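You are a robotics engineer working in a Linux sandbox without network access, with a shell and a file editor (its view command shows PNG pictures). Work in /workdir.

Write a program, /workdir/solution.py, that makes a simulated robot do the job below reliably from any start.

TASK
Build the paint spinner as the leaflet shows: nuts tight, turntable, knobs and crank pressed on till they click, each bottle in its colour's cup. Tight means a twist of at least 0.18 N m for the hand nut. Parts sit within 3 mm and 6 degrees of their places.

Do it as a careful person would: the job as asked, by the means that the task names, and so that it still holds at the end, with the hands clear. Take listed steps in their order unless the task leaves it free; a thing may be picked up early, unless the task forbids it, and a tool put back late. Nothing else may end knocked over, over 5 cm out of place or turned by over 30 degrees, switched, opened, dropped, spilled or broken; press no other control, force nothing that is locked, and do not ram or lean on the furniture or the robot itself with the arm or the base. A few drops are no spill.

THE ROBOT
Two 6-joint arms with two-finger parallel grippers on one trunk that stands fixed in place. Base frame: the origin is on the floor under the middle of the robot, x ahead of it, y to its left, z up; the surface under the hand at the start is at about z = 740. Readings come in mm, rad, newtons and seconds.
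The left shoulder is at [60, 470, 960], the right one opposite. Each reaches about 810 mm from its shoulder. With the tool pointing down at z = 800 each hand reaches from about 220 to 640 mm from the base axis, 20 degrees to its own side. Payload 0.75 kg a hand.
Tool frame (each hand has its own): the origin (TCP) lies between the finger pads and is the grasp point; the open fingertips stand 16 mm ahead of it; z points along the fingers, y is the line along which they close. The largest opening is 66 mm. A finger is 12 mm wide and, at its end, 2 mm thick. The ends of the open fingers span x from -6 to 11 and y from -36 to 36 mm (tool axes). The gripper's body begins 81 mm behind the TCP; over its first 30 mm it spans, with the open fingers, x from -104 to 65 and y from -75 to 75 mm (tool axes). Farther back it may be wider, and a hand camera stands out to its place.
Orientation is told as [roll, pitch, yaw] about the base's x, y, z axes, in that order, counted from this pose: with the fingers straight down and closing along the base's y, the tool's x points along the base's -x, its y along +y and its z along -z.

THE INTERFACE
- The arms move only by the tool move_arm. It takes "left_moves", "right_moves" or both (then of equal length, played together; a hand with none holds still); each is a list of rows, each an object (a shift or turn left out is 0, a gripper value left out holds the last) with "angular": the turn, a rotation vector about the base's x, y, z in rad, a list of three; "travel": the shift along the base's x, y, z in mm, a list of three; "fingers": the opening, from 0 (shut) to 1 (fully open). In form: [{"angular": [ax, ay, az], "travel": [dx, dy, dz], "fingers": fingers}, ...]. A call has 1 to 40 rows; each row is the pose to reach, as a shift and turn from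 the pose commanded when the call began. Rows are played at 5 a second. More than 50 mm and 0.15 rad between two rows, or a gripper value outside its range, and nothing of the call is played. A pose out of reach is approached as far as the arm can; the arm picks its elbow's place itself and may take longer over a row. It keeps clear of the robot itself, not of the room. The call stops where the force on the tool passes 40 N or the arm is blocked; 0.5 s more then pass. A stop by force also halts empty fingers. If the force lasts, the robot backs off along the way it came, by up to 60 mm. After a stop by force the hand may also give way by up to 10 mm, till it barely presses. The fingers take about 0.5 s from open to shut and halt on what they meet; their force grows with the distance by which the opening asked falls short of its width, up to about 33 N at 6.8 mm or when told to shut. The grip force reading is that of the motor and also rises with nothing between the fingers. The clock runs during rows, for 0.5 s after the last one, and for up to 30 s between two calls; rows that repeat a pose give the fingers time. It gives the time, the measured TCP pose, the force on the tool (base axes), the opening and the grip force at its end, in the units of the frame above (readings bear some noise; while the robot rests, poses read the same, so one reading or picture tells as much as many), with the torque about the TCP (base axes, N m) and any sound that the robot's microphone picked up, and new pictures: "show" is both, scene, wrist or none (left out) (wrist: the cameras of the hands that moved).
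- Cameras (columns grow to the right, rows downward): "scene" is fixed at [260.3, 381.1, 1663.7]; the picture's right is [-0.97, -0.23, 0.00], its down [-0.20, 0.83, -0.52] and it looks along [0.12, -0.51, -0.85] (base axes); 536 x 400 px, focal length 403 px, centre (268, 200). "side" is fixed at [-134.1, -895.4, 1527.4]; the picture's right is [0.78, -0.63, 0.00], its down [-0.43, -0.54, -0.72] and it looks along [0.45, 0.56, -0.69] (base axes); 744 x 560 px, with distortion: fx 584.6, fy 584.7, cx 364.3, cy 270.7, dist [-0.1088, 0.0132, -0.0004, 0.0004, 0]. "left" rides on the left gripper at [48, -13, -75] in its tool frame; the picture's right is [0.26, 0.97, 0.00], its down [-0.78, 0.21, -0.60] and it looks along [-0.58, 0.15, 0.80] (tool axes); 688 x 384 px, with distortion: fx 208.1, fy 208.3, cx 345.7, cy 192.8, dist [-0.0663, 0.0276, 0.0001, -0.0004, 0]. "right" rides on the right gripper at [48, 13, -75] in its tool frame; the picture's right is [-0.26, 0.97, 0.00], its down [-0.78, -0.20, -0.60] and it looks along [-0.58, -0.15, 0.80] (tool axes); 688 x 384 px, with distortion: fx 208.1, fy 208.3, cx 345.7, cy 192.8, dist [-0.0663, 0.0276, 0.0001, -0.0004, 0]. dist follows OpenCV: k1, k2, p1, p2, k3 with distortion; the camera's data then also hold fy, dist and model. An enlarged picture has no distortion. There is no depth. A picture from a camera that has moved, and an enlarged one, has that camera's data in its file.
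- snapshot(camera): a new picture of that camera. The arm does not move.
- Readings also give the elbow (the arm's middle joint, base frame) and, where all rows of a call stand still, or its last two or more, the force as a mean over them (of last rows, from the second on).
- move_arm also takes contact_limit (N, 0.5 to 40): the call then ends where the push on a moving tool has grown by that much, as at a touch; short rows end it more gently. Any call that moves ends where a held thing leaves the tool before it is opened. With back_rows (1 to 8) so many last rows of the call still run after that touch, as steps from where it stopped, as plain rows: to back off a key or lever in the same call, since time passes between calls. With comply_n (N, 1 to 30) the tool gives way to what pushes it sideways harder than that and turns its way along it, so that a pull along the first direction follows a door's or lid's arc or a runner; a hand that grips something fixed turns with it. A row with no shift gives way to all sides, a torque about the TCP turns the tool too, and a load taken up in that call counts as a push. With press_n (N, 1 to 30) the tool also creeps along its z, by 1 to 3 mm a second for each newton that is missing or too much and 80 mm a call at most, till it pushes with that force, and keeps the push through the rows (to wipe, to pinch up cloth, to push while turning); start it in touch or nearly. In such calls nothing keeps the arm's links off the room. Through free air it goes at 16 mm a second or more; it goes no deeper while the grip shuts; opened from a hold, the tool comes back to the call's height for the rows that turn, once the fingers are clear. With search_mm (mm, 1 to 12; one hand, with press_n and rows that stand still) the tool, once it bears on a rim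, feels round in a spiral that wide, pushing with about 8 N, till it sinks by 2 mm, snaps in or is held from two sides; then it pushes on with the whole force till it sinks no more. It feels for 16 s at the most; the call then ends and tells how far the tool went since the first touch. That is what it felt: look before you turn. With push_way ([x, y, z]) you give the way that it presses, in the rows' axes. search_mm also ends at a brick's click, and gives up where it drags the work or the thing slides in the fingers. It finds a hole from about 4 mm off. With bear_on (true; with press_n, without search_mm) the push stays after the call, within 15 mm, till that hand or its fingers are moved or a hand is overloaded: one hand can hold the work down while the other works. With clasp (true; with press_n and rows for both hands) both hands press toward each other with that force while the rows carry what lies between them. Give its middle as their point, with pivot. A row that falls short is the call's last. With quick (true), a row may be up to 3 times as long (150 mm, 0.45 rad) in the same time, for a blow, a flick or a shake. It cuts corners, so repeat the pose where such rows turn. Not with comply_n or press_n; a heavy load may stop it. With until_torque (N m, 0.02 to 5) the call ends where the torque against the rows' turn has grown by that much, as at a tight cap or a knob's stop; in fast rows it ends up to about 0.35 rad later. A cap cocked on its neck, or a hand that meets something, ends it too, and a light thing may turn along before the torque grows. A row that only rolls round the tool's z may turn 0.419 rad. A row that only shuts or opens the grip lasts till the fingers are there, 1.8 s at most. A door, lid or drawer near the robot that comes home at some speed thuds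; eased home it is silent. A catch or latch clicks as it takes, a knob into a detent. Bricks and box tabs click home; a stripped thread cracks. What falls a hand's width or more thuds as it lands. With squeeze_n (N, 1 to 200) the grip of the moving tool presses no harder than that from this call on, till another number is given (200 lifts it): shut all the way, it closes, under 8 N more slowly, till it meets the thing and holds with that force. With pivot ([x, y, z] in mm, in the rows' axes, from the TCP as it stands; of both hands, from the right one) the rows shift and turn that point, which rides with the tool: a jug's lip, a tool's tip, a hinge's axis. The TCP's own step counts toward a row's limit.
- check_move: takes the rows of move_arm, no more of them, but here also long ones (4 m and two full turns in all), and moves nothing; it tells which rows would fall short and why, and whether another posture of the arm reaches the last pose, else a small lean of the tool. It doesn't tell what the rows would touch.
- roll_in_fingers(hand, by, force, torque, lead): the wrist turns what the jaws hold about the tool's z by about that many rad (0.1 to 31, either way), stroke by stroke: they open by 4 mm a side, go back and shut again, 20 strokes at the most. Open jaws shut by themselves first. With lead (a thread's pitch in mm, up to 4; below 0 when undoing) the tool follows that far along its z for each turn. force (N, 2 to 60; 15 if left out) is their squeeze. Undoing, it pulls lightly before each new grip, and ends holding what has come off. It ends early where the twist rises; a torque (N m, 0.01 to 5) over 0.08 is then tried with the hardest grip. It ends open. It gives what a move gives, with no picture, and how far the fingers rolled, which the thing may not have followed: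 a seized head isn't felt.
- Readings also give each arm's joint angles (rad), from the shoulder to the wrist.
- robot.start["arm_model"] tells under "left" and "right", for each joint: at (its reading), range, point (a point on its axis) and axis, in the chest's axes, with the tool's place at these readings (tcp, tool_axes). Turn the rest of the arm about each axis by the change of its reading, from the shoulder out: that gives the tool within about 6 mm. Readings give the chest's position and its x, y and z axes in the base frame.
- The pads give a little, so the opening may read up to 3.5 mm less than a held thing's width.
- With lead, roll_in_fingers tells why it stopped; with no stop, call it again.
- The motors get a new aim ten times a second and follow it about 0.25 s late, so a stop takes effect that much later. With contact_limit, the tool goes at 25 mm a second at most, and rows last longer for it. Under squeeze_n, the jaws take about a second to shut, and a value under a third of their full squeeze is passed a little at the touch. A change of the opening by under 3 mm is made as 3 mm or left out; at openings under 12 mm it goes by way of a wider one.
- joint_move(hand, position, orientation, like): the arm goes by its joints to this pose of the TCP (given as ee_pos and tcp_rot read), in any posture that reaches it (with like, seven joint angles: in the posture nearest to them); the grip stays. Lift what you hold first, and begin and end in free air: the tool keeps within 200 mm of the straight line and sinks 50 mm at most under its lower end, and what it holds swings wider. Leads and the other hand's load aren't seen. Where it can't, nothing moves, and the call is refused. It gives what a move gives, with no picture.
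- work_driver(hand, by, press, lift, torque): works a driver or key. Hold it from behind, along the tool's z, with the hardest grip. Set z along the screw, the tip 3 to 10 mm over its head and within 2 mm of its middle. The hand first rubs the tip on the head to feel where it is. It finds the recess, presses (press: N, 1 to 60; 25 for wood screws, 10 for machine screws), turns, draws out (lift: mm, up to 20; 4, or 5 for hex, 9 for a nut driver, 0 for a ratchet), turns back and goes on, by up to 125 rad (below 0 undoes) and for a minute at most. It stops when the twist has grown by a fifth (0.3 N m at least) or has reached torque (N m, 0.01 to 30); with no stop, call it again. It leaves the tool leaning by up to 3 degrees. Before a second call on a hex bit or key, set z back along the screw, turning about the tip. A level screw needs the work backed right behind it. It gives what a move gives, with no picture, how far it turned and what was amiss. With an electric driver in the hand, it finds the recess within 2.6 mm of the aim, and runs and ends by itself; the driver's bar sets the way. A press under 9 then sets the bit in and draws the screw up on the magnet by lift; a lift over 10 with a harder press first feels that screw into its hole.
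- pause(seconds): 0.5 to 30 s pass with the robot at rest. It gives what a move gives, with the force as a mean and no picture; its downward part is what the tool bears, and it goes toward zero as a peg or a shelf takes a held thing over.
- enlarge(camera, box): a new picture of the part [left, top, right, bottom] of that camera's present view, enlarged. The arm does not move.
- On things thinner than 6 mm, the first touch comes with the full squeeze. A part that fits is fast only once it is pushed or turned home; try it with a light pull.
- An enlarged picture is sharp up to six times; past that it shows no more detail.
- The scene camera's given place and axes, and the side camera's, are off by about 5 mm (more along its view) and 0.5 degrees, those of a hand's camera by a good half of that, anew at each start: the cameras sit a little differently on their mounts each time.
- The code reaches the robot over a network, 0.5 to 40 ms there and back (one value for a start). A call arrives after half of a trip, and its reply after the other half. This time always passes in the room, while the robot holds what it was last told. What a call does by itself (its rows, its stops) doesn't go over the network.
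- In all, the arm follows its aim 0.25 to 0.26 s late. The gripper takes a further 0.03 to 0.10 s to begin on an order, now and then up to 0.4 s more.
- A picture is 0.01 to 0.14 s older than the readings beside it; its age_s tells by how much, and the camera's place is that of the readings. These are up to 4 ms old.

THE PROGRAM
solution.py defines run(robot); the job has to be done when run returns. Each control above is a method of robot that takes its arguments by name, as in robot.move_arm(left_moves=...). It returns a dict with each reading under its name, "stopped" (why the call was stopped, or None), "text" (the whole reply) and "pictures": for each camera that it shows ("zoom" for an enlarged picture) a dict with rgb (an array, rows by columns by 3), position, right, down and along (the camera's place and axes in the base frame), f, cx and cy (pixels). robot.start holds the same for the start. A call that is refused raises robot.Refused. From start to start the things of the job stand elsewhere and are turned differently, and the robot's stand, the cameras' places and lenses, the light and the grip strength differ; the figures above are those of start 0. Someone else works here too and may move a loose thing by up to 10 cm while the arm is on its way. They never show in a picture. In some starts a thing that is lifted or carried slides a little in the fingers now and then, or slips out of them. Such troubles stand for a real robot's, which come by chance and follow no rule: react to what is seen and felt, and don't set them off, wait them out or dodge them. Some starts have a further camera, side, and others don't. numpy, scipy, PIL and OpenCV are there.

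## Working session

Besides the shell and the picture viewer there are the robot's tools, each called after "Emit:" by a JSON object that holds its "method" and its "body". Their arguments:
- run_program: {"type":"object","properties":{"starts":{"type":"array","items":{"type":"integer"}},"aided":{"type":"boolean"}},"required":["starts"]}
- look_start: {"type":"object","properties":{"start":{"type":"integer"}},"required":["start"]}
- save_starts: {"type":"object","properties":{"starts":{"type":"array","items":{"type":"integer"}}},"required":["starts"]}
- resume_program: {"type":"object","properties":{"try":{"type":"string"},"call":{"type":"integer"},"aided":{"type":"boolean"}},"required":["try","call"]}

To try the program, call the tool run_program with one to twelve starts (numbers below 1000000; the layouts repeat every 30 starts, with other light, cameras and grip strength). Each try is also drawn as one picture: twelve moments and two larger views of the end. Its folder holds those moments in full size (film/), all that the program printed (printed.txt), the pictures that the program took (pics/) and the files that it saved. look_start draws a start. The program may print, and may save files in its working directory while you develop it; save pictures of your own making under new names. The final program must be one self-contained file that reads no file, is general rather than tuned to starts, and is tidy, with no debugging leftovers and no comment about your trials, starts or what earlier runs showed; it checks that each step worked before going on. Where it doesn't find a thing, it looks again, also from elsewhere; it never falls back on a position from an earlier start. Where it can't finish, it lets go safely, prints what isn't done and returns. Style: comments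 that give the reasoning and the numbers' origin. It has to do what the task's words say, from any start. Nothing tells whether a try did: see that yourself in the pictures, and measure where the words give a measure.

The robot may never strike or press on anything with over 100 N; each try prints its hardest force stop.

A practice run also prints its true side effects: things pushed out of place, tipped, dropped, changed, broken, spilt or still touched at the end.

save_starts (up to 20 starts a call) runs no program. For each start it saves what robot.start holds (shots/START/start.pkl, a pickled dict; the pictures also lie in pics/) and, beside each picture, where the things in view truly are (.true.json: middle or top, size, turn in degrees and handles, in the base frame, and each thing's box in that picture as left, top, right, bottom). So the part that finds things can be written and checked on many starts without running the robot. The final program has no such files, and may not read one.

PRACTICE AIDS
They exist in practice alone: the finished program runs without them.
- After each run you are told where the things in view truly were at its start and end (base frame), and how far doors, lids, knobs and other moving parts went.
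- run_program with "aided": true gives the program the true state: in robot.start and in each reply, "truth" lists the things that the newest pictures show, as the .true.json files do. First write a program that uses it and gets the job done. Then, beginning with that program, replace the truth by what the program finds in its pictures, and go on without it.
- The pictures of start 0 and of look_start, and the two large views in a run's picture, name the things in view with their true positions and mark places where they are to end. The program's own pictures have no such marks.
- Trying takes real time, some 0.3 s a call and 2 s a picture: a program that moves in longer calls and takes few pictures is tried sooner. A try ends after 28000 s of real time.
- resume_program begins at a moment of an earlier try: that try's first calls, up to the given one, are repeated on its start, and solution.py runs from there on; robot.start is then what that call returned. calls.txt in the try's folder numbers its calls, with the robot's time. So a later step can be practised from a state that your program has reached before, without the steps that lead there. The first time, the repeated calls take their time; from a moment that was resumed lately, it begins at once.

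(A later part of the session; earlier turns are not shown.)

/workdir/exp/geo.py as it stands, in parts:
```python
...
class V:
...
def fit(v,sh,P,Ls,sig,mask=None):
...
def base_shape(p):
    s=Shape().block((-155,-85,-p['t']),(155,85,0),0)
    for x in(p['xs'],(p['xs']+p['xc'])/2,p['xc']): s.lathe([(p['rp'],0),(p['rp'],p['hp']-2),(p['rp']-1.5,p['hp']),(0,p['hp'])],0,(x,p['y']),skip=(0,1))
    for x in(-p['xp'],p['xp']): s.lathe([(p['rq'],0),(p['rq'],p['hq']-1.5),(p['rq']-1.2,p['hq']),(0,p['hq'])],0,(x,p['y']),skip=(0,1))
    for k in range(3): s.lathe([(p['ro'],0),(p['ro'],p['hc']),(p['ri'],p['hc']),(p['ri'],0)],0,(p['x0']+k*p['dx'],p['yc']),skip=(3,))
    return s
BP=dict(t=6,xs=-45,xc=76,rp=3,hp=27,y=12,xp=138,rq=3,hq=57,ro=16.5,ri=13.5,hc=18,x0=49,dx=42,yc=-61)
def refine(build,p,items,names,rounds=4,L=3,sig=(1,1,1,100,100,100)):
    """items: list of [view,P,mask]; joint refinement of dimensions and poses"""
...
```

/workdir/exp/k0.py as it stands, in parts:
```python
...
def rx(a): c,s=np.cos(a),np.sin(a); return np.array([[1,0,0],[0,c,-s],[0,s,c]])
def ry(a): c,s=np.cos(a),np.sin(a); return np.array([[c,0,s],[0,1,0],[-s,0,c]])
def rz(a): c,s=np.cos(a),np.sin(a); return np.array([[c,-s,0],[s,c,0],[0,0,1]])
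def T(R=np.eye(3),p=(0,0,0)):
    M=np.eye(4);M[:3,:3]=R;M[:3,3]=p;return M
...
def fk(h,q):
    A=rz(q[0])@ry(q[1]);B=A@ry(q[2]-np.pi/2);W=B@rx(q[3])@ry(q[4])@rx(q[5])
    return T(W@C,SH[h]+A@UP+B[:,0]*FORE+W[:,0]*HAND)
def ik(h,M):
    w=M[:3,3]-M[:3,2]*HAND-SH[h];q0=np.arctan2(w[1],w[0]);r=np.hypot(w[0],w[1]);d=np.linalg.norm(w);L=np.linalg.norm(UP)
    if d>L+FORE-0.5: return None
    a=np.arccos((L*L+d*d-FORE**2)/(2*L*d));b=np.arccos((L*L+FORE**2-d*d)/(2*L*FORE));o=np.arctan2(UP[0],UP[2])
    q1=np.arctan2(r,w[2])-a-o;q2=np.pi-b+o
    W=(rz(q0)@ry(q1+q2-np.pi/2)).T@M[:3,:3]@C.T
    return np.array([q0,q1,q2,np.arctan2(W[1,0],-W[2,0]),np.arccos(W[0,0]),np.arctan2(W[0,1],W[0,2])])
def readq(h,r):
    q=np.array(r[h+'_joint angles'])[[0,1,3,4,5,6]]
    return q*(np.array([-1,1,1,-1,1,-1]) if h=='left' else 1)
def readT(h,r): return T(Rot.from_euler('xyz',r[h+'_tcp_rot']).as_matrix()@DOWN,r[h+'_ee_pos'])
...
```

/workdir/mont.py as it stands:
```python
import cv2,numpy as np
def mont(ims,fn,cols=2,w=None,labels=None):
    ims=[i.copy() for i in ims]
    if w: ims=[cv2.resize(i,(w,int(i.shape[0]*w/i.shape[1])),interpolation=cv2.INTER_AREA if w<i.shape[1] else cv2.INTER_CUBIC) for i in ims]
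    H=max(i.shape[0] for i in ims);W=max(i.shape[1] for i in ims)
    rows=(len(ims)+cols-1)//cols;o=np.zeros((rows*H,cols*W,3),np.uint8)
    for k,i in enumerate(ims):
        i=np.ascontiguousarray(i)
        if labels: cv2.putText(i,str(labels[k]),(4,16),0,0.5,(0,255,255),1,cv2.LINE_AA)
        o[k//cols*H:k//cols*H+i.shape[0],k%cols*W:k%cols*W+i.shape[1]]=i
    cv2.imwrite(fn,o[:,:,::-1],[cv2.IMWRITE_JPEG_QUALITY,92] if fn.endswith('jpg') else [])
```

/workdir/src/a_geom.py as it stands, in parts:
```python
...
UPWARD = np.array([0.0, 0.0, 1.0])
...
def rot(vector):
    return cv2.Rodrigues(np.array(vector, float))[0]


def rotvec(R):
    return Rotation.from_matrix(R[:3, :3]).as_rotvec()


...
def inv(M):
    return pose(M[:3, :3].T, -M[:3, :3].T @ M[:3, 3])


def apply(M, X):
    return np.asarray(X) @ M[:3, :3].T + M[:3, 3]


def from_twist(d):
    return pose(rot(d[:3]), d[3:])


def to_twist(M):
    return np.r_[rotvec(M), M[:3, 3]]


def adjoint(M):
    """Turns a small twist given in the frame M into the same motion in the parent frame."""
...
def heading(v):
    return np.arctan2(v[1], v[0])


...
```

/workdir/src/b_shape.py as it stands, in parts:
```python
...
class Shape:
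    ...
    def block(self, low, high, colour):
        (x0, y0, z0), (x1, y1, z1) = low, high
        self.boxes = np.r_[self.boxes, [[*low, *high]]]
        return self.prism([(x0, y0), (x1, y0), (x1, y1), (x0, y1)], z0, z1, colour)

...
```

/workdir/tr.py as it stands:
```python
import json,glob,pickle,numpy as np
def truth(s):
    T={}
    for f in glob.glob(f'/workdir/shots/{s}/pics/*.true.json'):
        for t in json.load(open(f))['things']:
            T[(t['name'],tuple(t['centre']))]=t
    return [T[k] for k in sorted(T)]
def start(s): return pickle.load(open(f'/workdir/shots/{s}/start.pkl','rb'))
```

View /workdir/v/a.jpg

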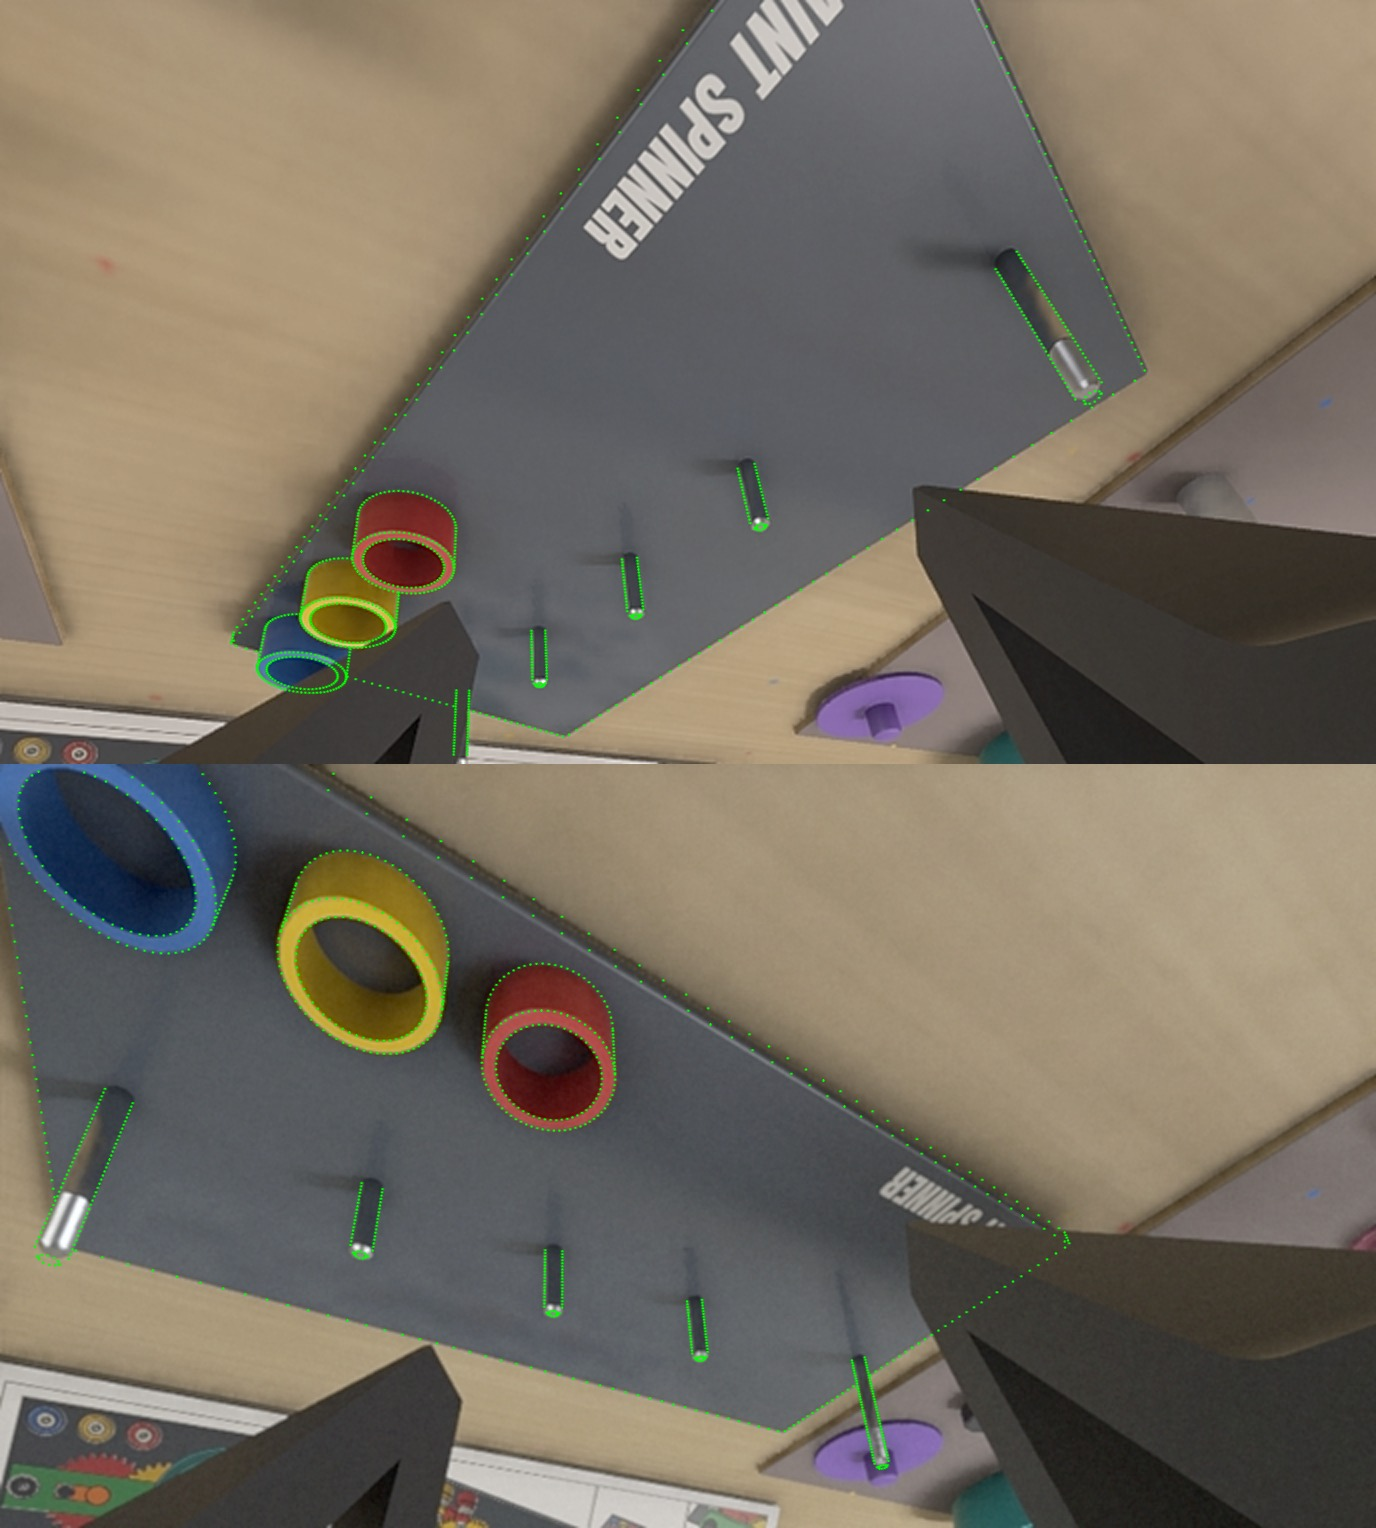

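```bash
cd /workdir/exp; python3 - <<'E'
import re
s=open('geo.py').read()
s=s.replace("s=Shape().block((-155,-85,-p['t']),(155,85,0),0)","s=Shape().block((-p['a'],-p['b'],-8),(p['a'],p['b'],-0.3),0);s.lines=s.lines[:1]")
s=s.replace("BP=dict(t=6,xs=-45,xc=76,rp=3,hp=27,y=12,xp=138,rq=3,hq=57,ro=16.5,ri=13.5,hc=18,x0=49,dx=42,yc=-61)","BP=dict(a=154.7,b=84.7,xs=-45.2,xc=75.4,rp=3,hp=28,y=10.1,xp=137.8,rq=3,hq=55,ro=15.8,ri=12.6,hc=18,x0=48.3,dx=42.1,yc=-63)")
open('geo.py','w').write(s)
E
cat > g4.py <<'E'
from geo import *
import k0
from scipy.optimize import least_squares
out=pickle.load(open('cal.pkl','rb'))
z=[[V(l['pic']),l['P'],None] for s,(W,L) in out.items() for l in L if l.get('tag')=='zoom']
p=refine(base_shape,BP,z,[k for k in BP if k!='a'],5,2);sh=base_shape(p)
data={}
for s,(W,L) in out.items():
    D=[];prev=None;pq=None
    for l in L:
        if 'cmd' in l:
            q=k0.readq('right',l['r']);dirn=np.sign(q-pq) if pq is not None else q*0;pq=q;cmd=l['cmd']
        if l.get('tag')=='cal':
            v=V(l['pic']);P,fr,rms=fit(v,sh,l['P'],[3,2,2],(1,1,1,99,99,99),l['mask'])
            D.append(dict(P=P,fr=fr,q=q,dir=dirn,cam=v.pose,qc=k0.ik('right',cmd),tcp=k0.readT('right',l['last']),force=l['last']['right_force']))
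    data[s]=(W,D)
pickle.dump(data,open('kin.pkl','wb'))
np.set_printoptions(precision=2,suppress=True,linewidth=170)
for s,(W,D) in data.items():
    M=[inv(d['tcp'])@d['cam'] for d in D];print(s,np.mean([m[:3,3] for m in M],0),np.std([m[:3,3] for m in M],0),np.degrees(rotvec(M[0])))
    e=np.array([d['qc']-d['q'] for d in D]);dr=np.array([d['dir'] for d in D])
    for j in range(6):
        a,b=e[dr[:,j]>0,j]*1e3,e[dr[:,j]<0,j]*1e3;print('   j',j,'up %.1f+-%.1f  down %.1f+-%.1f'%(np.median(a),a.std(),np.median(b),b.std()))
E
python3 g4.py
```

```text
b=84.78(0.02) xs=-45.08(0.04) xc=75.28(0.05) rp=3.04(0.02) hp=28.23(0.08) y=10.12(0.03) xp=137.54(0.03) rq=2.99(0.01) hq=54.03(0.09) ro=15.79(0.01) ri=12.59(0.01) hc=17.49(0.04) x0=48.20(0.04) dx=42.09(0.02) yc=-63.04(0.03)
0 [ 47.34  13.18 -72.96] [0.15 0.15 0.17] [-25.68 -33.45 100.75]
   j 0 up 2.5+-3.5  down -3.0+-3.0
   j 1 up -3.4+-2.9  down -31.1+-2.7
   j 2 up 2.1+-5.4  down -10.9+-3.1
   j 3 up 1.1+-4.0  down -3.3+-3.6
   j 4 up 3.5+-3.4  down -5.4+-4.7
   j 5 up 3.5+-7.7  down -0.5+-3.6
1 [ 47.37  13.21 -72.97] [0.14 0.17 0.19] [-25.64 -33.5  100.73]
   j 0 up 2.1+-1.5  down -3.5+-2.9
   j 1 up -3.5+-2.8  down -29.9+-4.3
   j 2 up 3.5+-4.2  down -13.2+-3.7
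   j 3 up 1.4+-5.0  down -1.9+-4.2
   j 4 up 4.3+-3.2  down -6.4+-3.5
   j 5 up 4.9+-2.9  down -3.7+-4.7
4 [ 47.31  13.21 -73.01] [0.17 0.15 0.12] [-25.71 -33.43 100.79]
   j 0 up 2.0+-3.0  down -3.4+-3.6
   j 1 up -1.4+-3.6  down -31.9+-11.2
   j 2 up 6.5+-4.1  down -17.6+-5.4
   j 3 up 1.4+-4.7  down -2.4+-4.5
   j 4 up 5.6+-2.9  down -10.0+-3.0
   j 5 up 4.2+-4.6  down -5.2+-5.7
17 [ 47.34  13.14 -72.98] [0.19 0.17 0.15] [-25.64 -33.35 100.67]
   j 0 up 3.1+-2.8  down -1.6+-2.7
   j 1 up -0.3+-2.4  down -32.7+-4.8
   j 2 up 1.9+-4.9  down -11.4+-2.8
   j 3 up 2.0+-2.2  down -2.9+-4.5
   j 4 up 4.2+-2.5  down -6.6+-3.5
   j 5 up 7.7+-4.0  down -3.3+-4.6
```

```bash
cd /workdir/exp; cat > g5.py <<'E'
from geo import *
import k0
from scipy.optimize import least_squares
np.set_printoptions(precision=2,suppress=True,linewidth=170)
data=pickle.load(open('kin.pkl','rb'))
def grav(q):
    # rough masses: upper arm, forearm, hand
    def U(q):
        A=rz(q[0])@ry(q[1]);B=A@ry(q[2]-np.pi/2);W=B@rx(q[3])@ry(q[4])@rx(q[5])
        e=A@k0.UP;w=e+B[:,0]*300
        return 9.81e-3*(0.8*(A@[20,0,200.])[2]+0.75*(e+B[:,0]*170)[2]+0.75*(w+W@[95,0,8.])[2])
    return -np.array([(U(q+1e-4*e)-U(q))/1e-4 for e in np.eye(6)])
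for s,(W,D) in data.items():
    D=[d for d in D if d['fr']>0.72]
    mount=np.mean([inv(k0.fk('right',d['q']))@d['cam'] for d in D],0);u,_,vt=np.linalg.svd(mount[:3,:3]);mount[:3,:3]=u@vt
    for d in D:
        d['q']=k0.ik('right',d['cam']@inv(mount));d['g']=grav(d['q'])
    def run(terms,show=False):
        def dq(x,d):
            k=x[12:].reshape(-1,6);f={'o':np.ones(6),'g':d['g'],'sg':np.tanh(d['g']/0.03),'d':d['dir'],'s':np.sin(d['q']),'c':np.cos(d['q']),'q':d['q']}
            return sum(k[i]*f[t] for i,t in enumerate(terms))
        def res(x):
            Wb=W@from_twist(x[:6]);m=mount@from_twist(x[6:12]);r=[]
            for d in D:
                e=to_twist(inv(d['P'])@inv(k0.fk('right',d['q']+dq(x,d))@m)@Wb);e=adjoint(d['P'])@e;r.append(e*[200,200,200,1,1,1])
            return np.r_[np.ravel(r),x[:6]*[1e4,1e4,100,1,1,1],x[6:12]*[100,100,100,.2,.2,.2],x[12:]*15]
        o=least_squares(res,np.zeros(12+6*len(terms)),loss='soft_l1',x_scale=np.r_[[.01]*3,[1]*3,[.01]*3,[1]*3,[.01]*6*len(terms)])
        r=o.fun[:len(D)*6].reshape(-1,6);print(s,terms,'rot deg',np.degrees(r[:,:3].std(0)/200),'mm',r[:,3:].std(0))
        if show:
            print('   base',o.x[3:6],'mount',np.degrees(o.x[6:9]),o.x[9:12])
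            for t,k in zip(terms,o.x[12:].reshape(-1,6)):print('    ',t,np.degrees(k))
    run(['o']);run(['o','g']);run(['o','g','d']);run(['o','g','sg','d'],True);run(['o','g','sg','d','s','c'])
E
python3 g5.py
```

```text
0 ['o'] rot deg [0.18 0.19 0.15] mm [1.21 0.95 0.78]
0 ['o', 'g'] rot deg [0.19 0.19 0.15] mm [1.25 0.96 0.75]
0 ['o', 'g', 'd'] rot deg [0.18 0.18 0.15] mm [1.25 0.92 0.74]
0 ['o', 'g', 'sg', 'd'] rot deg [0.17 0.18 0.15] mm [1.24 0.92 0.74]
   base [0.02 0.23 0.82] mount [-0.03  0.12  0.05] [ 0.02 -2.86 -1.44]
     o [-0.9   0.37 -0.17  1.92  0.61 -1.44]
     g [ 0.   -0.05  0.02  0.6  -0.39  0.02]
     sg [-0.    0.37 -0.17 -0.04 -0.01  0.56]
     d [-0.    0.01 -0.05  0.02 -0.09  0.  ]
0 ['o', 'g', 'sg', 'd', 's', 'c'] rot deg [0.17 0.17 0.14] mm [1.12 0.84 0.81]
1 ['o'] rot deg [0.17 0.19 0.13] mm [1.03 0.86 0.33]
1 ['o', 'g'] rot deg [0.17 0.19 0.13] mm [1.04 0.83 0.34]
1 ['o', 'g', 'd'] rot deg [0.17 0.19 0.13] mm [1.01 0.82 0.35]
1 ['o', 'g', 'sg', 'd'] rot deg [0.17 0.19 0.13] mm [1.01 0.82 0.37]
   base [ 0.14 -0.05  1.44] mount [-0.41 -0.05 -0.03] [-2.73 -0.5   5.02]
     o [-1.02  0.26 -0.09  2.18  0.26 -1.18]
     g [-0.   -0.05  0.08 -0.24 -0.16 -0.03]
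     sg [ 0.    0.26 -0.09 -0.02 -0.04 -0.89]
     d [-0.03  0.01 -0.   -0.02 -0.01 -0.02]
1 ['o', 'g', 'sg', 'd', 's', 'c'] rot deg [0.17 0.2  0.12] mm [0.93 0.77 0.3 ]
4 ['o'] rot deg [0.26 0.14 0.12] mm [0.9  1.46 0.35]
4 ['o', 'g'] rot deg [0.26 0.15 0.12] mm [0.92 1.48 0.34]
4 ['o', 'g', 'd'] rot deg [0.26 0.16 0.12] mm [0.9  1.46 0.34]
4 ['o', 'g', 'sg', 'd'] rot deg [0.24 0.17 0.11] mm [0.85 1.49 0.35]
   base [-0.6   3.02  0.17] mount [-0.28  0.16  0.03] [ 1.83 -2.15  2.87]
     o [ 0.78 -0.23  0.64 -0.9  -2.46 -2.58]
     g [ 0.    0.02 -0.18 -1.05 -0.49 -0.03]
     sg [-0.   -0.23  0.64  0.2   0.06 -0.94]
     d [ 0.04 -0.02 -0.07  0.05 -0.06  0.01]
4 ['o', 'g', 'sg', 'd', 's', 'c'] rot deg [0.24 0.19 0.1 ] mm [0.73 1.46 0.37]
17 ['o'] rot deg [0.35 0.22 0.15] mm [1.24 1.97 1.48]
17 ['o', 'g'] rot deg [0.36 0.23 0.1 ] mm [1.23 1.93 1.53]
17 ['o', 'g', 'd'] rot deg [0.36 0.22 0.1 ] mm [1.21 1.94 1.54]
17 ['o', 'g', 'sg', 'd'] rot deg [0.36 0.22 0.11] mm [1.21 1.94 1.56]
   base [-0.62  0.02  0.61] mount [-0.05  0.28  0.29] [1.25 1.96 6.13]
     o [-1.85  0.93 -1.38  2.97  3.47  5.04]
     g [-0.   -0.16  0.36 -1.04 -0.25  0.  ]
     sg [ 0.    0.93 -1.38 -0.04 -0.05  0.15]
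     d [-0.05  0.03  0.03  0.02 -0.01 -0.01]
17 ['o', 'g', 'sg', 'd', 's', 'c'] rot deg [0.32 0.19 0.1 ] mm [1.11 1.69 1.58]
```

```bash
cd /workdir
cd exp; cat > g6.py <<'E'
from geo import *
import k0
from tr import *
np.set_printoptions(precision=3,suppress=True,linewidth=170)
for h in('right','left'):
    M=[];F=[]
    for s in range(30):
        d=start(s);q=np.array(d['arm_model'][h]['at'])[[0,1,3,4,5,6]]*(np.array([-1,1,1,-1,1,-1]) if h=='left' else 1)
        m=inv(k0.fk(h,q))@V(d['pictures'][h]).pose;M.append(np.r_[rotvec(m),m[:3,3]]);F.append([d['pictures'][h]['f'],d['pictures'][h]['cx'],*d['pictures'][h]['rgb'].shape[:2],d[h+'_grip_width']])
    M=np.array(M);print(h,np.round(M.mean(0),4).tolist(),M.std(0),np.min(F,0),np.max(F,0))
def jacob(h,q):
    M=k0.fk(h,q);J=[]
    for e in np.eye(6):
        N=k0.fk(h,q+1e-6*e);J.append(np.r_[rotvec(N[:3,:3]@M[:3,:3].T),(N[:3,3]-M[:3,3])/1000]/1e-6)
    return np.array(J).T
from g5f import grav
for s in(0,1,4,17):
    L=pickle.load(open(f'/workdir/runs/005_start{s}/log.pkl','rb'));E=[];Tq=[];G=[];Dq=[];pq=None
    for l in L:
        if 'cmd' in l:
            q=k0.readq('right',l['r'])
            if pq is not None:
                E.append(k0.ik('right',l['cmd'])-q);Tq.append(jacob('right',q).T@np.r_[l['r']['right_moment'],l['r']['right_force']]);G.append(grav(q));Dq.append(q-pq)
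            pq=q
    E,Tq,G,Dq=map(np.array,(E,Tq,G,Dq));print(s)
    for j in range(6):
        A=np.c_[E[:,j],np.ones(len(E)),G[:,j]] if j in(1,2) else np.c_[E[:,j],np.ones(len(E))]
        k=np.linalg.lstsq(A,Tq[:,j],rcond=None)[0];o=' j%d tau fit %s res %.3f'%(j,k,(A@k-Tq[:,j]).std())
        ok=abs(Dq[:,j])>0.03;sg=np.sign(Dq[ok,j]);g=G[ok,j]
        A=np.c_[np.ones(ok.sum()),sg,g,sg*abs(g)] if j in(1,2) else np.c_[np.ones(ok.sum()),sg]
        k=np.linalg.lstsq(A,E[ok,j]*1e3,rcond=None)[0];print(o,'| lag',k,'res %.1f'%(A@k-E[ok,j]*1e3).std(),'g %.1f..%.1f'%(g.min(),g.max()))
E
sed -n '/^def grav/,/return -np/p' g5.py > /tmp/gf; (echo "from geo import *; import k0"; cat /tmp/gf) > g5f.py; python3 g6.py
```

```text
right [-0.4491, -0.5833, 1.7598, 47.295, 13.2197, -72.9085] [0.001 0.001 0.001 0.105 0.095 0.134] [208.1 345.7 384.  688.   65.9] [208.1 345.7 384.  688.   66.1]
left [-0.5447, -0.419, 1.2632, 48.044, -13.1106, -75.3085] [0.001 0.001 0.001 0.107 0.101 0.103] [208.1 345.7 384.  688.   65.9] [208.1 345.7 384.  688.   66.1]
0
 j0 tau fit [-20.431   0.003] res 0.220 | lag [0.277 2.351] res 3.1 g -0.0..-0.0
 j1 tau fit [-6.445 -0.371  0.09 ] res 0.335 | lag [-13.573  10.474  -0.707   0.793] res 2.5 g 2.6..6.7
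 j2 tau fit [-112.697   -2.922    0.848] res 0.459 | lag [-20.787  34.433   4.838  -8.929] res 4.3 g 2.6..3.3
 j3 tau fit [ 2.678 -0.013] res 0.095 | lag [-0.698  3.178] res 4.2 g -0.2..0.2
 j4 tau fit [61.42   0.211] res 0.425 | lag [-0.781  3.467] res 4.1 g -0.2..0.3
 j5 tau fit [-0.3  0. ] res 0.021 | lag [0.985 1.56 ] res 6.0 g -0.0..0.0
1
 j0 tau fit [-14.958  -0.055] res 0.179 | lag [-1.317  3.006] res 2.4 g -0.0..-0.0
 j1 tau fit [-6.282 -0.831  0.156] res 0.287 | lag [-4.119 12.232 -2.714  0.627] res 2.3 g 2.7..6.8
 j2 tau fit [-108.603   -0.247   -0.04 ] res 0.563 | lag [24.711 -1.451 -9.433  2.965] res 3.1 g 2.6..3.3
 j3 tau fit [ 9.432 -0.017] res 0.082 | lag [-0.23   2.114] res 5.2 g -0.2..0.2
 j4 tau fit [74.675  0.223] res 0.358 | lag [-0.365  5.009] res 3.4 g -0.2..0.3
 j5 tau fit [-0.383  0.004] res 0.023 | lag [-0.318  4.381] res 4.0 g -0.0..0.0
4
 j0 tau fit [-15.689   0.087] res 0.269 | lag [-0.565  2.549] res 2.8 g -0.0..-0.0
 j1 tau fit [ 7.79  -0.165  0.078] res 0.367 | lag [ 2.716  6.613 -3.782  2.12 ] res 3.2 g 4.2..8.1
 j2 tau fit [-105.678   -1.426    0.321] res 0.542 | lag [ 2.864 -2.814 -2.641  4.342] res 4.8 g 2.7..3.4
 j3 tau fit [5.005 0.042] res 0.118 | lag [-1.208  3.128] res 5.2 g -0.1..0.2
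 j4 tau fit [94.259  0.339] res 0.407 | lag [-1.937  7.08 ] res 3.0 g -0.2..0.3
 j5 tau fit [ 0.144 -0.005] res 0.019 | lag [0.346 5.585] res 5.2 g -0.0..0.0
17
 j0 tau fit [-2.9  -0.01] res 0.188 | lag [0.307 1.672] res 2.7 g -0.0..-0.0
 j1 tau fit [-8.995 -0.889  0.201] res 0.306 | lag [-0.837  9.559 -3.949  2.   ] res 2.1 g 2.5..5.7
 j2 tau fit [-129.273   -4.184    1.195] res 0.439 | lag [-12.493  -6.591   2.507   4.535] res 2.8 g 2.5..3.3
 j3 tau fit [ 5.277 -0.037] res 0.116 | lag [-1.089  3.672] res 3.8 g -0.2..0.2
 j4 tau fit [40.017  0.146] res 0.507 | lag [-0.78   5.355] res 3.2 g -0.1..0.2
 j5 tau fit [-0.905 -0.001] res 0.022 | lag [1.166 5.541] res 4.3 g -0.0..0.0
```

```bash
cd /workdir/exp; cat > g7.py <<'E'
from geo import *
import k0
from g5f import grav
np.set_printoptions(precision=2,suppress=True,linewidth=170)
def jacob(h,q):
    M=k0.fk(h,q);J=[]
    for e in np.eye(6):
        N=k0.fk(h,q+1e-6*e);J.append(np.r_[rotvec(N[:3,:3]@M[:3,:3].T),(N[:3,3]-M[:3,3])/1000]/1e-6)
    return np.array(J).T
for s in(0,1,4,17):
    L=[l for l in pickle.load(open(f'/workdir/runs/005_start{s}/log.pkl','rb')) if 'cmd' in l]
    for mode in('pinv','first3','full'):
        A=[];b=[]
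        for l in L:
            q=k0.readq('right',l['r']);e=k0.ik('right',l['cmd'])-q;J=jacob('right',q);g=grav(q)
            P={'pinv':np.linalg.pinv(J[3:].T),'first3':np.c_[np.linalg.inv(J[3:,:3].T),np.zeros((3,3))],'full':np.linalg.inv(J.T)[3:]}[mode]
            A.append(np.c_[-P*e,P[:,1:3]*g[1:3],P[:,1:3]]);b.append(l['r']['right_force'])
        A=np.vstack(A);b=np.ravel(b);k=np.linalg.lstsq(A,b,rcond=None)[0];print(s,mode,k,'res',(A@k-b).std(),b.std())
E
python3 g7.py
```

```text
0 pinv [ 30.98  32.02 155.57  23.08  26.05   0.     0.14   0.82  -1.05  -2.9 ] res 1.0284062441835462 1.9850658734724609
0 first3 [20.89 23.41 76.28 -0.    0.    0.    0.12  0.91 -0.73 -2.9 ] res 1.1136301187820108 1.9850658734724609
0 full [ 27.52  44.92  47.8   15.    16.42 -10.47   0.02   0.6   -0.68  -1.96] res 0.6411186813123435 1.9850658734724609
1 pinv [  5.61  26.86 155.65 -24.41  22.17  -0.     0.05  -0.2   -0.69   0.16] res 1.071899881237636 2.0707969956610084
1 first3 [16.73 19.18 78.25 -0.   -0.    0.    0.05  0.18 -0.51 -0.72] res 1.177023538017887 2.0707969956610084
1 full [ 6.59 39.26 41.66 26.1  17.09  0.01 -0.17 -0.    0.2  -0.14] res 0.8090252732296882 2.0707969956610084
4 pinv [ 45.91  17.77 156.31 144.59  -2.83   0.     0.01   0.13  -0.28  -0.94] res 1.2138575171659998 2.861419271941047
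4 first3 [11.42 11.05 81.48 -0.   -0.    0.    0.05  0.5  -0.34 -1.84] res 1.3790310538830675 2.861419271941047
4 full [ 39.92  36.58  29.48  26.88  28.3  -19.71  -0.16   0.39   0.5   -1.33] res 0.9798307310643629 2.861419271941047
17 pinv [ 20.79  25.62 203.38  64.45  66.9   -0.     0.03   1.13  -0.38  -4.3 ] res 0.8568759985772999 2.0084273468628537
17 first3 [ 1.65 15.66 86.04  0.    0.   -0.    0.05  0.93 -0.31 -3.06] res 1.152902282372447 2.0084273468628537
17 full [17.02 28.28 57.4  12.23 13.7  -3.04 -0.19  0.91  0.47 -2.98] res 0.793477024312261 2.0084273468628537
```

```bash
cd /workdir; cat > src/c_arm.py <<'E'


# ---------------------------------------------------------------------------------------------
# The arms: geometry (from robot.start["arm_model"]) and motion against the joints' friction.
# ---------------------------------------------------------------------------------------------

SHOULDER = {"right": np.array([60.0, -470, 960]), "left": np.array([60.0, 470, 960])}
UPPER_ARM, FOREARM, HAND = np.array([59.55, 0, 300.0]), 300.0, 199.7
DOWN = np.diag([-1.0, 1, -1])                                   # the tool's axes at roll = pitch = yaw = 0
WRIST_TO_TOOL = np.array([[0, 0, 1.0], [0, 1, 0], [-1, 0, 0]])
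# The joint ranges, less a margin; the elbow and the wrist's pitch also stay off their straight
# positions, where small moves of the tool need large moves of the joints.
JOINT_LOW = np.array([-2.9, -1.7, 0.46, -2.6, 0.2, -2.88])
JOINT_HIGH = np.array([2.9, 1.18, 2.95, 2.6, 2.1, 2.88])
STIFFNESS = np.array([30.0, 60, 55, 12, 20, 10])                # N m per rad


def links(side, q):
    """The elbow, the wrist and the tool's pose at these joint angles."""
    A = rz(q[0]) @ ry(q[1])
    B = A @ ry(q[2] - np.pi / 2)
    W = B @ rx(q[3]) @ ry(q[4]) @ rx(q[5])
    elbow = SHOULDER[side] + A @ UPPER_ARM
    wrist = elbow + B[:, 0] * FOREARM
    return elbow, wrist, pose(W @ WRIST_TO_TOOL, wrist + W[:, 0] * HAND)


def forward(side, q):
    return links(side, q)[2]


def inverse(side, M):
    """Joint angles, elbow up, for one tool pose or a stack of them; a straight elbow if too far."""
    w = M[..., :3, 3] - M[..., :3, 2] * HAND - SHOULDER[side]
    upper, bend = np.linalg.norm(UPPER_ARM), np.arctan2(UPPER_ARM[0], UPPER_ARM[2])
    d = np.minimum(np.linalg.norm(w, axis=-1), upper + FOREARM - 0.01)
    q0 = np.arctan2(w[..., 1], w[..., 0])
    q1 = (np.arctan2(np.hypot(w[..., 0], w[..., 1]), w[..., 2]) - bend
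          - np.arccos(np.clip((upper ** 2 + d ** 2 - FOREARM ** 2) / (2 * upper * d), -1, 1)))
    q2 = np.pi + bend - np.arccos(np.clip((upper ** 2 + FOREARM ** 2 - d ** 2) / (2 * upper * FOREARM), -1, 1))
    B = Rotation.from_euler("ZY", np.stack([q0, q1 + q2 - np.pi / 2], -1)).as_matrix()
    W = np.swapaxes(B, -1, -2) @ M[..., :3, :3] @ WRIST_TO_TOOL.T
    return np.stack([q0, q1, q2, np.arctan2(W[..., 1, 0], -W[..., 2, 0]), np.arccos(np.clip(W[..., 0, 0], -1, 1)),
                     np.arctan2(W[..., 0, 1], W[..., 0, 2])], -1)


def jacobian(side, q):
    """The tool's turn and shift (base axes) for each rad of each joint."""
    elbow, wrist, M = links(side, q)
    A = rz(q[0])
    B = A @ ry(q[1] + q[2] - np.pi / 2)
    axes = np.array([UPWARD, A[:, 1], A[:, 1], B[:, 0], (B @ rx(q[3]))[:, 1], M[:3, 2]])
    points = np.array([SHOULDER[side], SHOULDER[side], elbow, wrist, wrist, wrist])
    return np.r_[axes.T, np.cross(axes, M[:3, 3] - points).T]


def hand_axes(yaw, lean=0.0):
    """Fingers down, closing level; a positive lean points them outward along the yaw."""
    return rz(yaw) @ ry(-lean) @ DOWN


def between(A, B, share):
    return pose(rot(rotvec(B[:3, :3] @ A[:3, :3].T) * share) @ A[:3, :3], A[:3, 3] + (B[:3, 3] - A[:3, 3]) * share)


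def gap(A, B):
    return np.linalg.norm(A[:3, 3] - B[:3, 3]), np.linalg.norm(rotvec(A[:3, :3] @ B[:3, :3].T))


class Arm:
    """A joint trails its command by middle +- friction, by the way it last slid. Both are learnt
    as the arm moves and added to every command, so that the joints end where they are wanted."""

    def __init__(self, robot, side):
        self.robot, self.side = robot, side
        self.offset = np.zeros(6)               # true joint angles less their readings
        self.middle = np.array([0, -0.016, -0.005, 0, -0.001, 0])
        self.friction = np.array([0.0025, 0.014, 0.008, 0.003, 0.005, 0.004])
        self.doubt = np.tile(np.diag([0.005, 0.002]) ** 2, (6, 1, 1))
        self.squeeze = None
        self.read(robot.start)
        self.forget_command()

    def read(self, reply):
        self.reply = reply
        R = Rotation.from_euler("xyz", reply[self.side + "_tcp_rot"]).as_matrix() @ DOWN
        self.q = inverse(self.side, pose(R, reply[self.side + "_ee_pos"]))
        self.width = reply[self.side + "_grip_width"]
        self.force = np.array(reply.get(self.side + "_mean force", reply[self.side + "_force"]))

    def forget_command(self):
        """The command isn't reported: after the robot has changed it, it is taken to be at rest."""
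        self.command = self.q + self.middle
        self.doubt[:, 0, 0] += 0.01 ** 2

    @property
    def tool(self):
        return forward(self.side, self.q + self.offset)

    def joints_for(self, M):
        return inverse(self.side, M) - self.offset

    def send(self, commands, opening=None, **options):
        """Plays joint commands as rows, split where a step is longer than a row may be."""
        start = forward(self.side, self.command)
        steps, last = [], self.command
        for c in commands:
            far, turn = gap(forward(self.side, last), forward(self.side, c))
            count = int(max(far / 48, turn / 0.143)) + 1
            steps += [last + (c - last) * (k + 1) / count for k in range(count)]
            last = c
        for k in range(0, len(steps), 40):
            rows = []
            for c in steps[k:k + 40]:
                M = forward(self.side, c)
                rows.append({"travel": (M[:3, 3] - start[:3, 3]).tolist(),
                             "angular": rotvec(M[:3, :3] @ start[:3, :3].T).tolist()})
                if opening is not None:
                    rows[-1]["fingers"] = float(np.clip(opening / 66, 0, 1))
            self.read(self.robot.move_arm(**{self.side + "_moves": rows}, **options))
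            self.command, start = c, M
            if self.reply["stopped"]:
                self.forget_command()
                return False
        return True

    def follow(self, path, opening=None, learn=True, **options):
        """Plays joint angles, one set for each row, with the friction added."""
        commands, last, lead = [], self.q, self.command - self.q
        way = np.zeros(6)
        for q in path:
            moving = abs(q - last) > 0.0004
            way = np.where(moving, np.sign(q - last), way)
            lead = np.where(moving, self.middle + way * self.friction, lead)
            last = np.where(moving, q, last)
            commands.append(last + lead)
        before = self.q
        done = self.send(commands, opening, **options)
        if done and learn:
            self.learn(way, self.q - before)
        return done

    def learn(self, way, moved):
        for j in np.flatnonzero(way):
            h = np.array([1, way[j]])
            P = self.doubt[j] + np.diag([0.001 + 0.01 * min(abs(moved[j]), 0.3), 0.0004]) ** 2
            gain = P @ h / (h @ P @ h + 0.0008 ** 2)
            miss = np.clip(self.command[j] - self.q[j] - self.middle[j] - way[j] * self.friction[j], -0.03, 0.03)
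            self.middle[j] += gain[0] * miss
            self.friction[j] = np.clip(self.friction[j] + gain[1] * miss, 0.001, 0.03)
            self.doubt[j] = P - np.outer(gain, h @ P)

    def line(self, goal, step=35.0, start=None):
        """Joint angles along a straight line to a tool pose, slowing down at its end."""
        start = self.tool if start is None else start
        far, turn = gap(start, goal)
        length = max(far / step, turn / 0.125)
        shares = np.linspace(0, 1, int(length + 0.6) + 2)[1:]
        if length > 0.7:
            shares = np.r_[np.linspace(0, 1 - 0.25 / length, int(length + 0.6) + 1)[1:], 1]
        return [self.joints_for(between(start, goal, s)) for s in shares]

    def move(self, goal, step=35.0, opening=None, **options):
        return self.follow(self.line(goal, step), opening, **options)

    def settle(self, goal, point=(0, 0, 0), within=0.4, tries=5):
        """Corrects the pose till a point on the tool is where it belongs."""
        for _ in range(tries):
            if np.linalg.norm(apply(self.tool, point) - apply(goal, point)) < within \
                    and gap(self.tool, goal)[1] < 0.003 + within / 100:
                return True
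            if not self.follow([self.joints_for(goal)]):
                return False
        return False

    def fingers(self, opening, squeeze=None):
        options = {}
        if squeeze is not None and squeeze != self.squeeze:
            self.squeeze = options["squeeze_n"] = squeeze
        return self.send([self.command], opening, **options)
E
cat > exp/g8.py <<'E'
from geo import *
exec(open('/workdir/src/c_arm.py').read())
from scipy.optimize import least_squares
data=pickle.load(open('kin.pkl','rb'))
mount=from_twist([-0.4491,-0.5833,1.7598,47.295,13.2197,-72.9085])
for s,(W,D) in data.items():
    D=[d for d in D if d['fr']>0.78];Q=[inverse('right',d['cam']@inv(mount)) for d in D]
    def res(x):
        Wb=W@from_twist(x[:6]);m=mount@from_twist(x[6:12])
        r=[to_twist(inv(d['P'])@inv(forward('right',q+x[12:])@m)@Wb)*[150,150,150,1,1,1] for d,q in zip(D,Q)]
        return np.r_[np.ravel(r),x[:6]*[1e4,1e4,100,1,1,.2],x[6:12]*[100,100,100,.2,.2,.2],x[12:]*15]
    o=least_squares(res,np.zeros(18),loss='soft_l1',x_scale='jac')
    print(s,o.x[:6].round(3),o.x[6:12].round(3),np.round(o.x[12:],4).tolist(),o.fun[:len(D)*6].reshape(-1,6).std(0).round(2))
E
cd exp; python3 g8.py
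```

```text
0 [-0.    -0.    -0.007 -0.116  0.083  1.969] [ 0.000e+00  2.000e-03  1.000e-03  4.000e-03 -2.884e+00 -1.170e+00] [-0.0153, 0.0052, -0.0052, 0.0331, 0.0129, -0.0231] [0.64 0.33 0.23 0.28 0.26 0.42]
1 [ 0.     0.    -0.006  0.458  0.265  3.246] [-7.000e-03 -1.000e-03 -1.000e-03 -2.681e+00 -3.190e-01  5.250e+00] [-0.0172, -0.0007, 0.0012, 0.0376, 0.0086, -0.0201] [0.61 0.38 0.24 0.25 0.19 0.32]
4 [-0.    -0.     0.006 -0.658  4.618  0.63 ] [-0.005  0.003  0.     1.92  -1.567  2.174] [0.0108, -0.0003, 0.0057, -0.0149, -0.0412, -0.0469] [0.71 0.29 0.35 0.38 0.36 0.51]
17 [-0.    -0.    -0.01  -6.418 -0.227  5.075] [-2.000e-03  6.000e-03  6.000e-03  1.063e+00  2.545e+00  4.966e+00] [-0.0255, 0.0003, -0.0152, 0.0503, 0.0671, 0.0914] [0.64 0.99 0.18 1.11 0.37 0.4 ]
```

```bash
cd /workdir; cat > exp/e3.py <<'E'
import pickle
class Rec:
    def __init__(s,r): s.r=r;s.start=r.start;s.Refused=r.Refused;s.log=[]
    def __getattr__(s,n):
        def f(**k):
            o=getattr(s.r,n)(**k);s.log.append((n,k,{a:b for a,b in o.items() if a!='pictures'}));return o
        return f
def run(robot):
    np.set_printoptions(precision=1,suppress=True,linewidth=200)
    out=open('out.txt','w')
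    def P(*a): print(*a,file=out,flush=True)
    robot=Rec(robot)
    A=Arm(robot,'right');A.offset=np.array([-0.0153, 0.0052, -0.0052, 0.0331, 0.0129, -0.0231])
    W=pose(rz(np.radians(-26.4)),(434,-289,748))
    def H(p,yaw=None,lean=0): return pose(hand_axes(heading(np.array(p)-SHOULDER['right']) if yaw is None else yaw,lean),p)
    def st(tag,goal=None):
        P(tag,'t',A.reply['t'],A.tool[:3,3],'err',None if goal is None else (A.tool[:3,3]-goal[:3,3],np.degrees(rotvec(A.tool[:3,:3]@goal[:3,:3].T))),'F',A.force,'w',A.width,A.reply['right_finger_force'],'lag',(A.command-A.q)*1e3,A.reply['stopped'],A.reply.get('sound'))
    def go(M,step=35,settle=True,**k):
        A.move(M,step,**k);st('move',M)
        for i in range(4*settle):
            if gap(A.tool,M)[0]<0.4:break
            A.settle(M,tries=1);st('  settle',M)
    def pic(n):
        p=robot.enlarge(camera='right',box=[230,40,470,260])['pictures']['zoom'];cv2.imwrite(n+'.png',p['rgb'][:,:,::-1])
    def tru(n): P([t for t in robot.snapshot(camera='side')['truth'] if t['name']==n])
    post=apply(W,(-137.6,10.1,0))
    go(H((370,-68,860)),settle=False,opening=40);go(H((370,-68,800)));go(H((370,-68,776)),10);pic('s0');A.fingers(0,15);st('grip');pic('s1')
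    go(H((370,-68,860)),settle=False);go(H(post+[0,0,105]),settle=False);go(H(post+[0,0,90]),10);pic('s2');go(H(post+[0,0,31]),8,False);pic('s3');A.fingers(30);go(H(post+[0,0,120]),settle=False);tru('spacer')
    go(H((269,-500,870)),settle=False,opening=45);go(H((269,-500,800)));go(H((269,-500,764.5)),10);pic('n0');A.fingers(0,15);st('grip');pic('n1')
    go(H((269,-500,860)),settle=False);go(H(post+[0,0,100]),settle=False);go(H(post+[0,0,78]),10);pic('n2')
    for z in(74,72,70,68,66,64): go(H(post+[0,0,z]),10,False)
    pic('n3');tru('hand nut')
    for k in range(2):
        r=robot.roll_in_fingers(hand='right',by=6.28,lead=3,force=10);P(r['text']);A.read(r);A.forget_command();st('rolled');tru('hand nut');pic('n%d'%(4+k))
    go(H(post+[0,0,130]),settle=False);A.fingers(0,200);st('shut')
    p=apply(W,(-60,-50,0));go(H(p+[0,0,130]),settle=False);go(H(p+[0,0,20]))
    for z in range(18,10,-1): A.move(H(p+[0,0,z]),learn=False);st('down %d'%z)
    c0=A.command.copy();J=jacobian('right',A.q)[3:]/1000
    for F in(5,10,15,20,25,30,0):
        A.send([c0+J.T@[0,0,-F]/STIFFNESS]*3);st('push %d'%F);P('    dq',(A.q-c0)*1e3,A.reply['right_moment']);pic('f%d'%F)
    go(H(p+[0,0,100]),settle=False,opening=50);cup=apply(W,(48.2,-63,0));go(H(cup+[0,0,100],1.1),settle=False);go(H(cup+[0,0,50],1.1+0*1.57));pic('c0')
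    pickle.dump(robot.log,open('log.pkl','wb'))
    go(H(cup+[0,0,20],-0.46),10);A.fingers(0,30);st('cup');pic('c1')
    go(H(cup+[-30,-55,20],-0.46),8,False);A.fingers(50);go(H(cup+[-30,-55,120],-0.46),settle=False);tru('spinner base')
    pickle.dump(robot.log,open('log.pkl','wb'))
E
sed -i 's/go(H(cup+\[0,0,100\],1.1),settle=False);go(H(cup+\[0,0,50\],1.1+0\*1.57))/go(H(cup+[0,0,100],-0.46),settle=False);go(H(cup+[0,0,50],-0.46))/' exp/e3.py
cat src/a_geom.py src/c_arm.py exp/e3.py > solution.py
```

```text
(no output)
```

Emit:
{"method": "run_program", "body": {"starts": [0], "aided": true}}

```text
start 0: the program ran to its end; ended at 91 s after 107 calls; force stops 6, the hardest at 60 N; side effects: none; picture: runs/007_start0/film.png
truly, at the start (base frame, mm): spinner base middle [434.0, -289.0, 771.0], turned -26.0 degrees; crank gear middle [482.0, -549.0, 776.0], turned -98.0 degrees; double gear middle [364.0, -532.0, 762.0], turned -98.0 degrees; spindle gear middle [406.0, -94.0, 778.0], turned -11.0 degrees; spacer middle [370.0, -68.0, 763.0], turned -98.0 degrees; spacer middle [285.0, -424.0, 749.0], turned 7.0 degrees; gear bridge middle [359.0, -701.0, 762.0], turned -8.0 degrees; splash guard middle [585.0, 84.0, 768.0], turned -172.0 degrees; paper dish middle [345.0, 169.0, 753.0], turned -98.0 degrees; squeeze bottle middle [566.0, -670.0, 752.0], turned -104.0 degrees; squeeze bottle middle [596.0, -595.0, 778.0], turned -102.0 degrees; squeeze bottle middle [306.0, -622.0, 783.0], turned 49.0 degrees; hand nut middle [400.0, 73.0, 753.0], turned -21.0 degrees; hand nut middle [269.0, -500.0, 753.0], turned -142.0 degrees; crank middle [245.0, -593.0, 756.0], turned 94.0 degrees; crank grip middle [351.0, -754.0, 748.0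], turned 49.0 degrees
truly, at the end (base frame, mm): spinner base middle [413.0, -333.0, 771.0], turned -33.0 degrees; crank gear middle [482.0, -551.0, 776.0], turned -98.0 degrees; double gear middle [364.0, -534.0, 762.0], turned -98.0 degrees; spindle gear middle [406.0, -94.0, 778.0], turned -11.0 degrees; spacer middle [304.0, -250.0, 766.0], turned -114.0 degrees; spacer middle [285.0, -424.0, 749.0], turned 7.0 degrees; gear bridge middle [359.0, -703.0, 762.0], turned -8.0 degrees; splash guard middle [585.0, 84.0, 768.0], turned -172.0 degrees; paper dish middle [345.0, 169.0, 753.0], turned -98.0 degrees; squeeze bottle middle [566.0, -670.0, 752.0], turned -104.0 degrees; squeeze bottle middle [596.0, -595.0, 778.0], turned -102.0 degrees; squeeze bottle middle [306.0, -624.0, 783.0], turned 49.0 degrees; hand nut middle [400.0, 73.0, 753.0], turned -21.0 degrees; hand nut middle [248.0, -479.0, 753.0], turned -142.0 degrees; crank middle [245.0, -595.0, 756.0], turned 94.0 degrees; crank grip middle [353.0, -755.0, 748.0], turned -41.0 degrees
```

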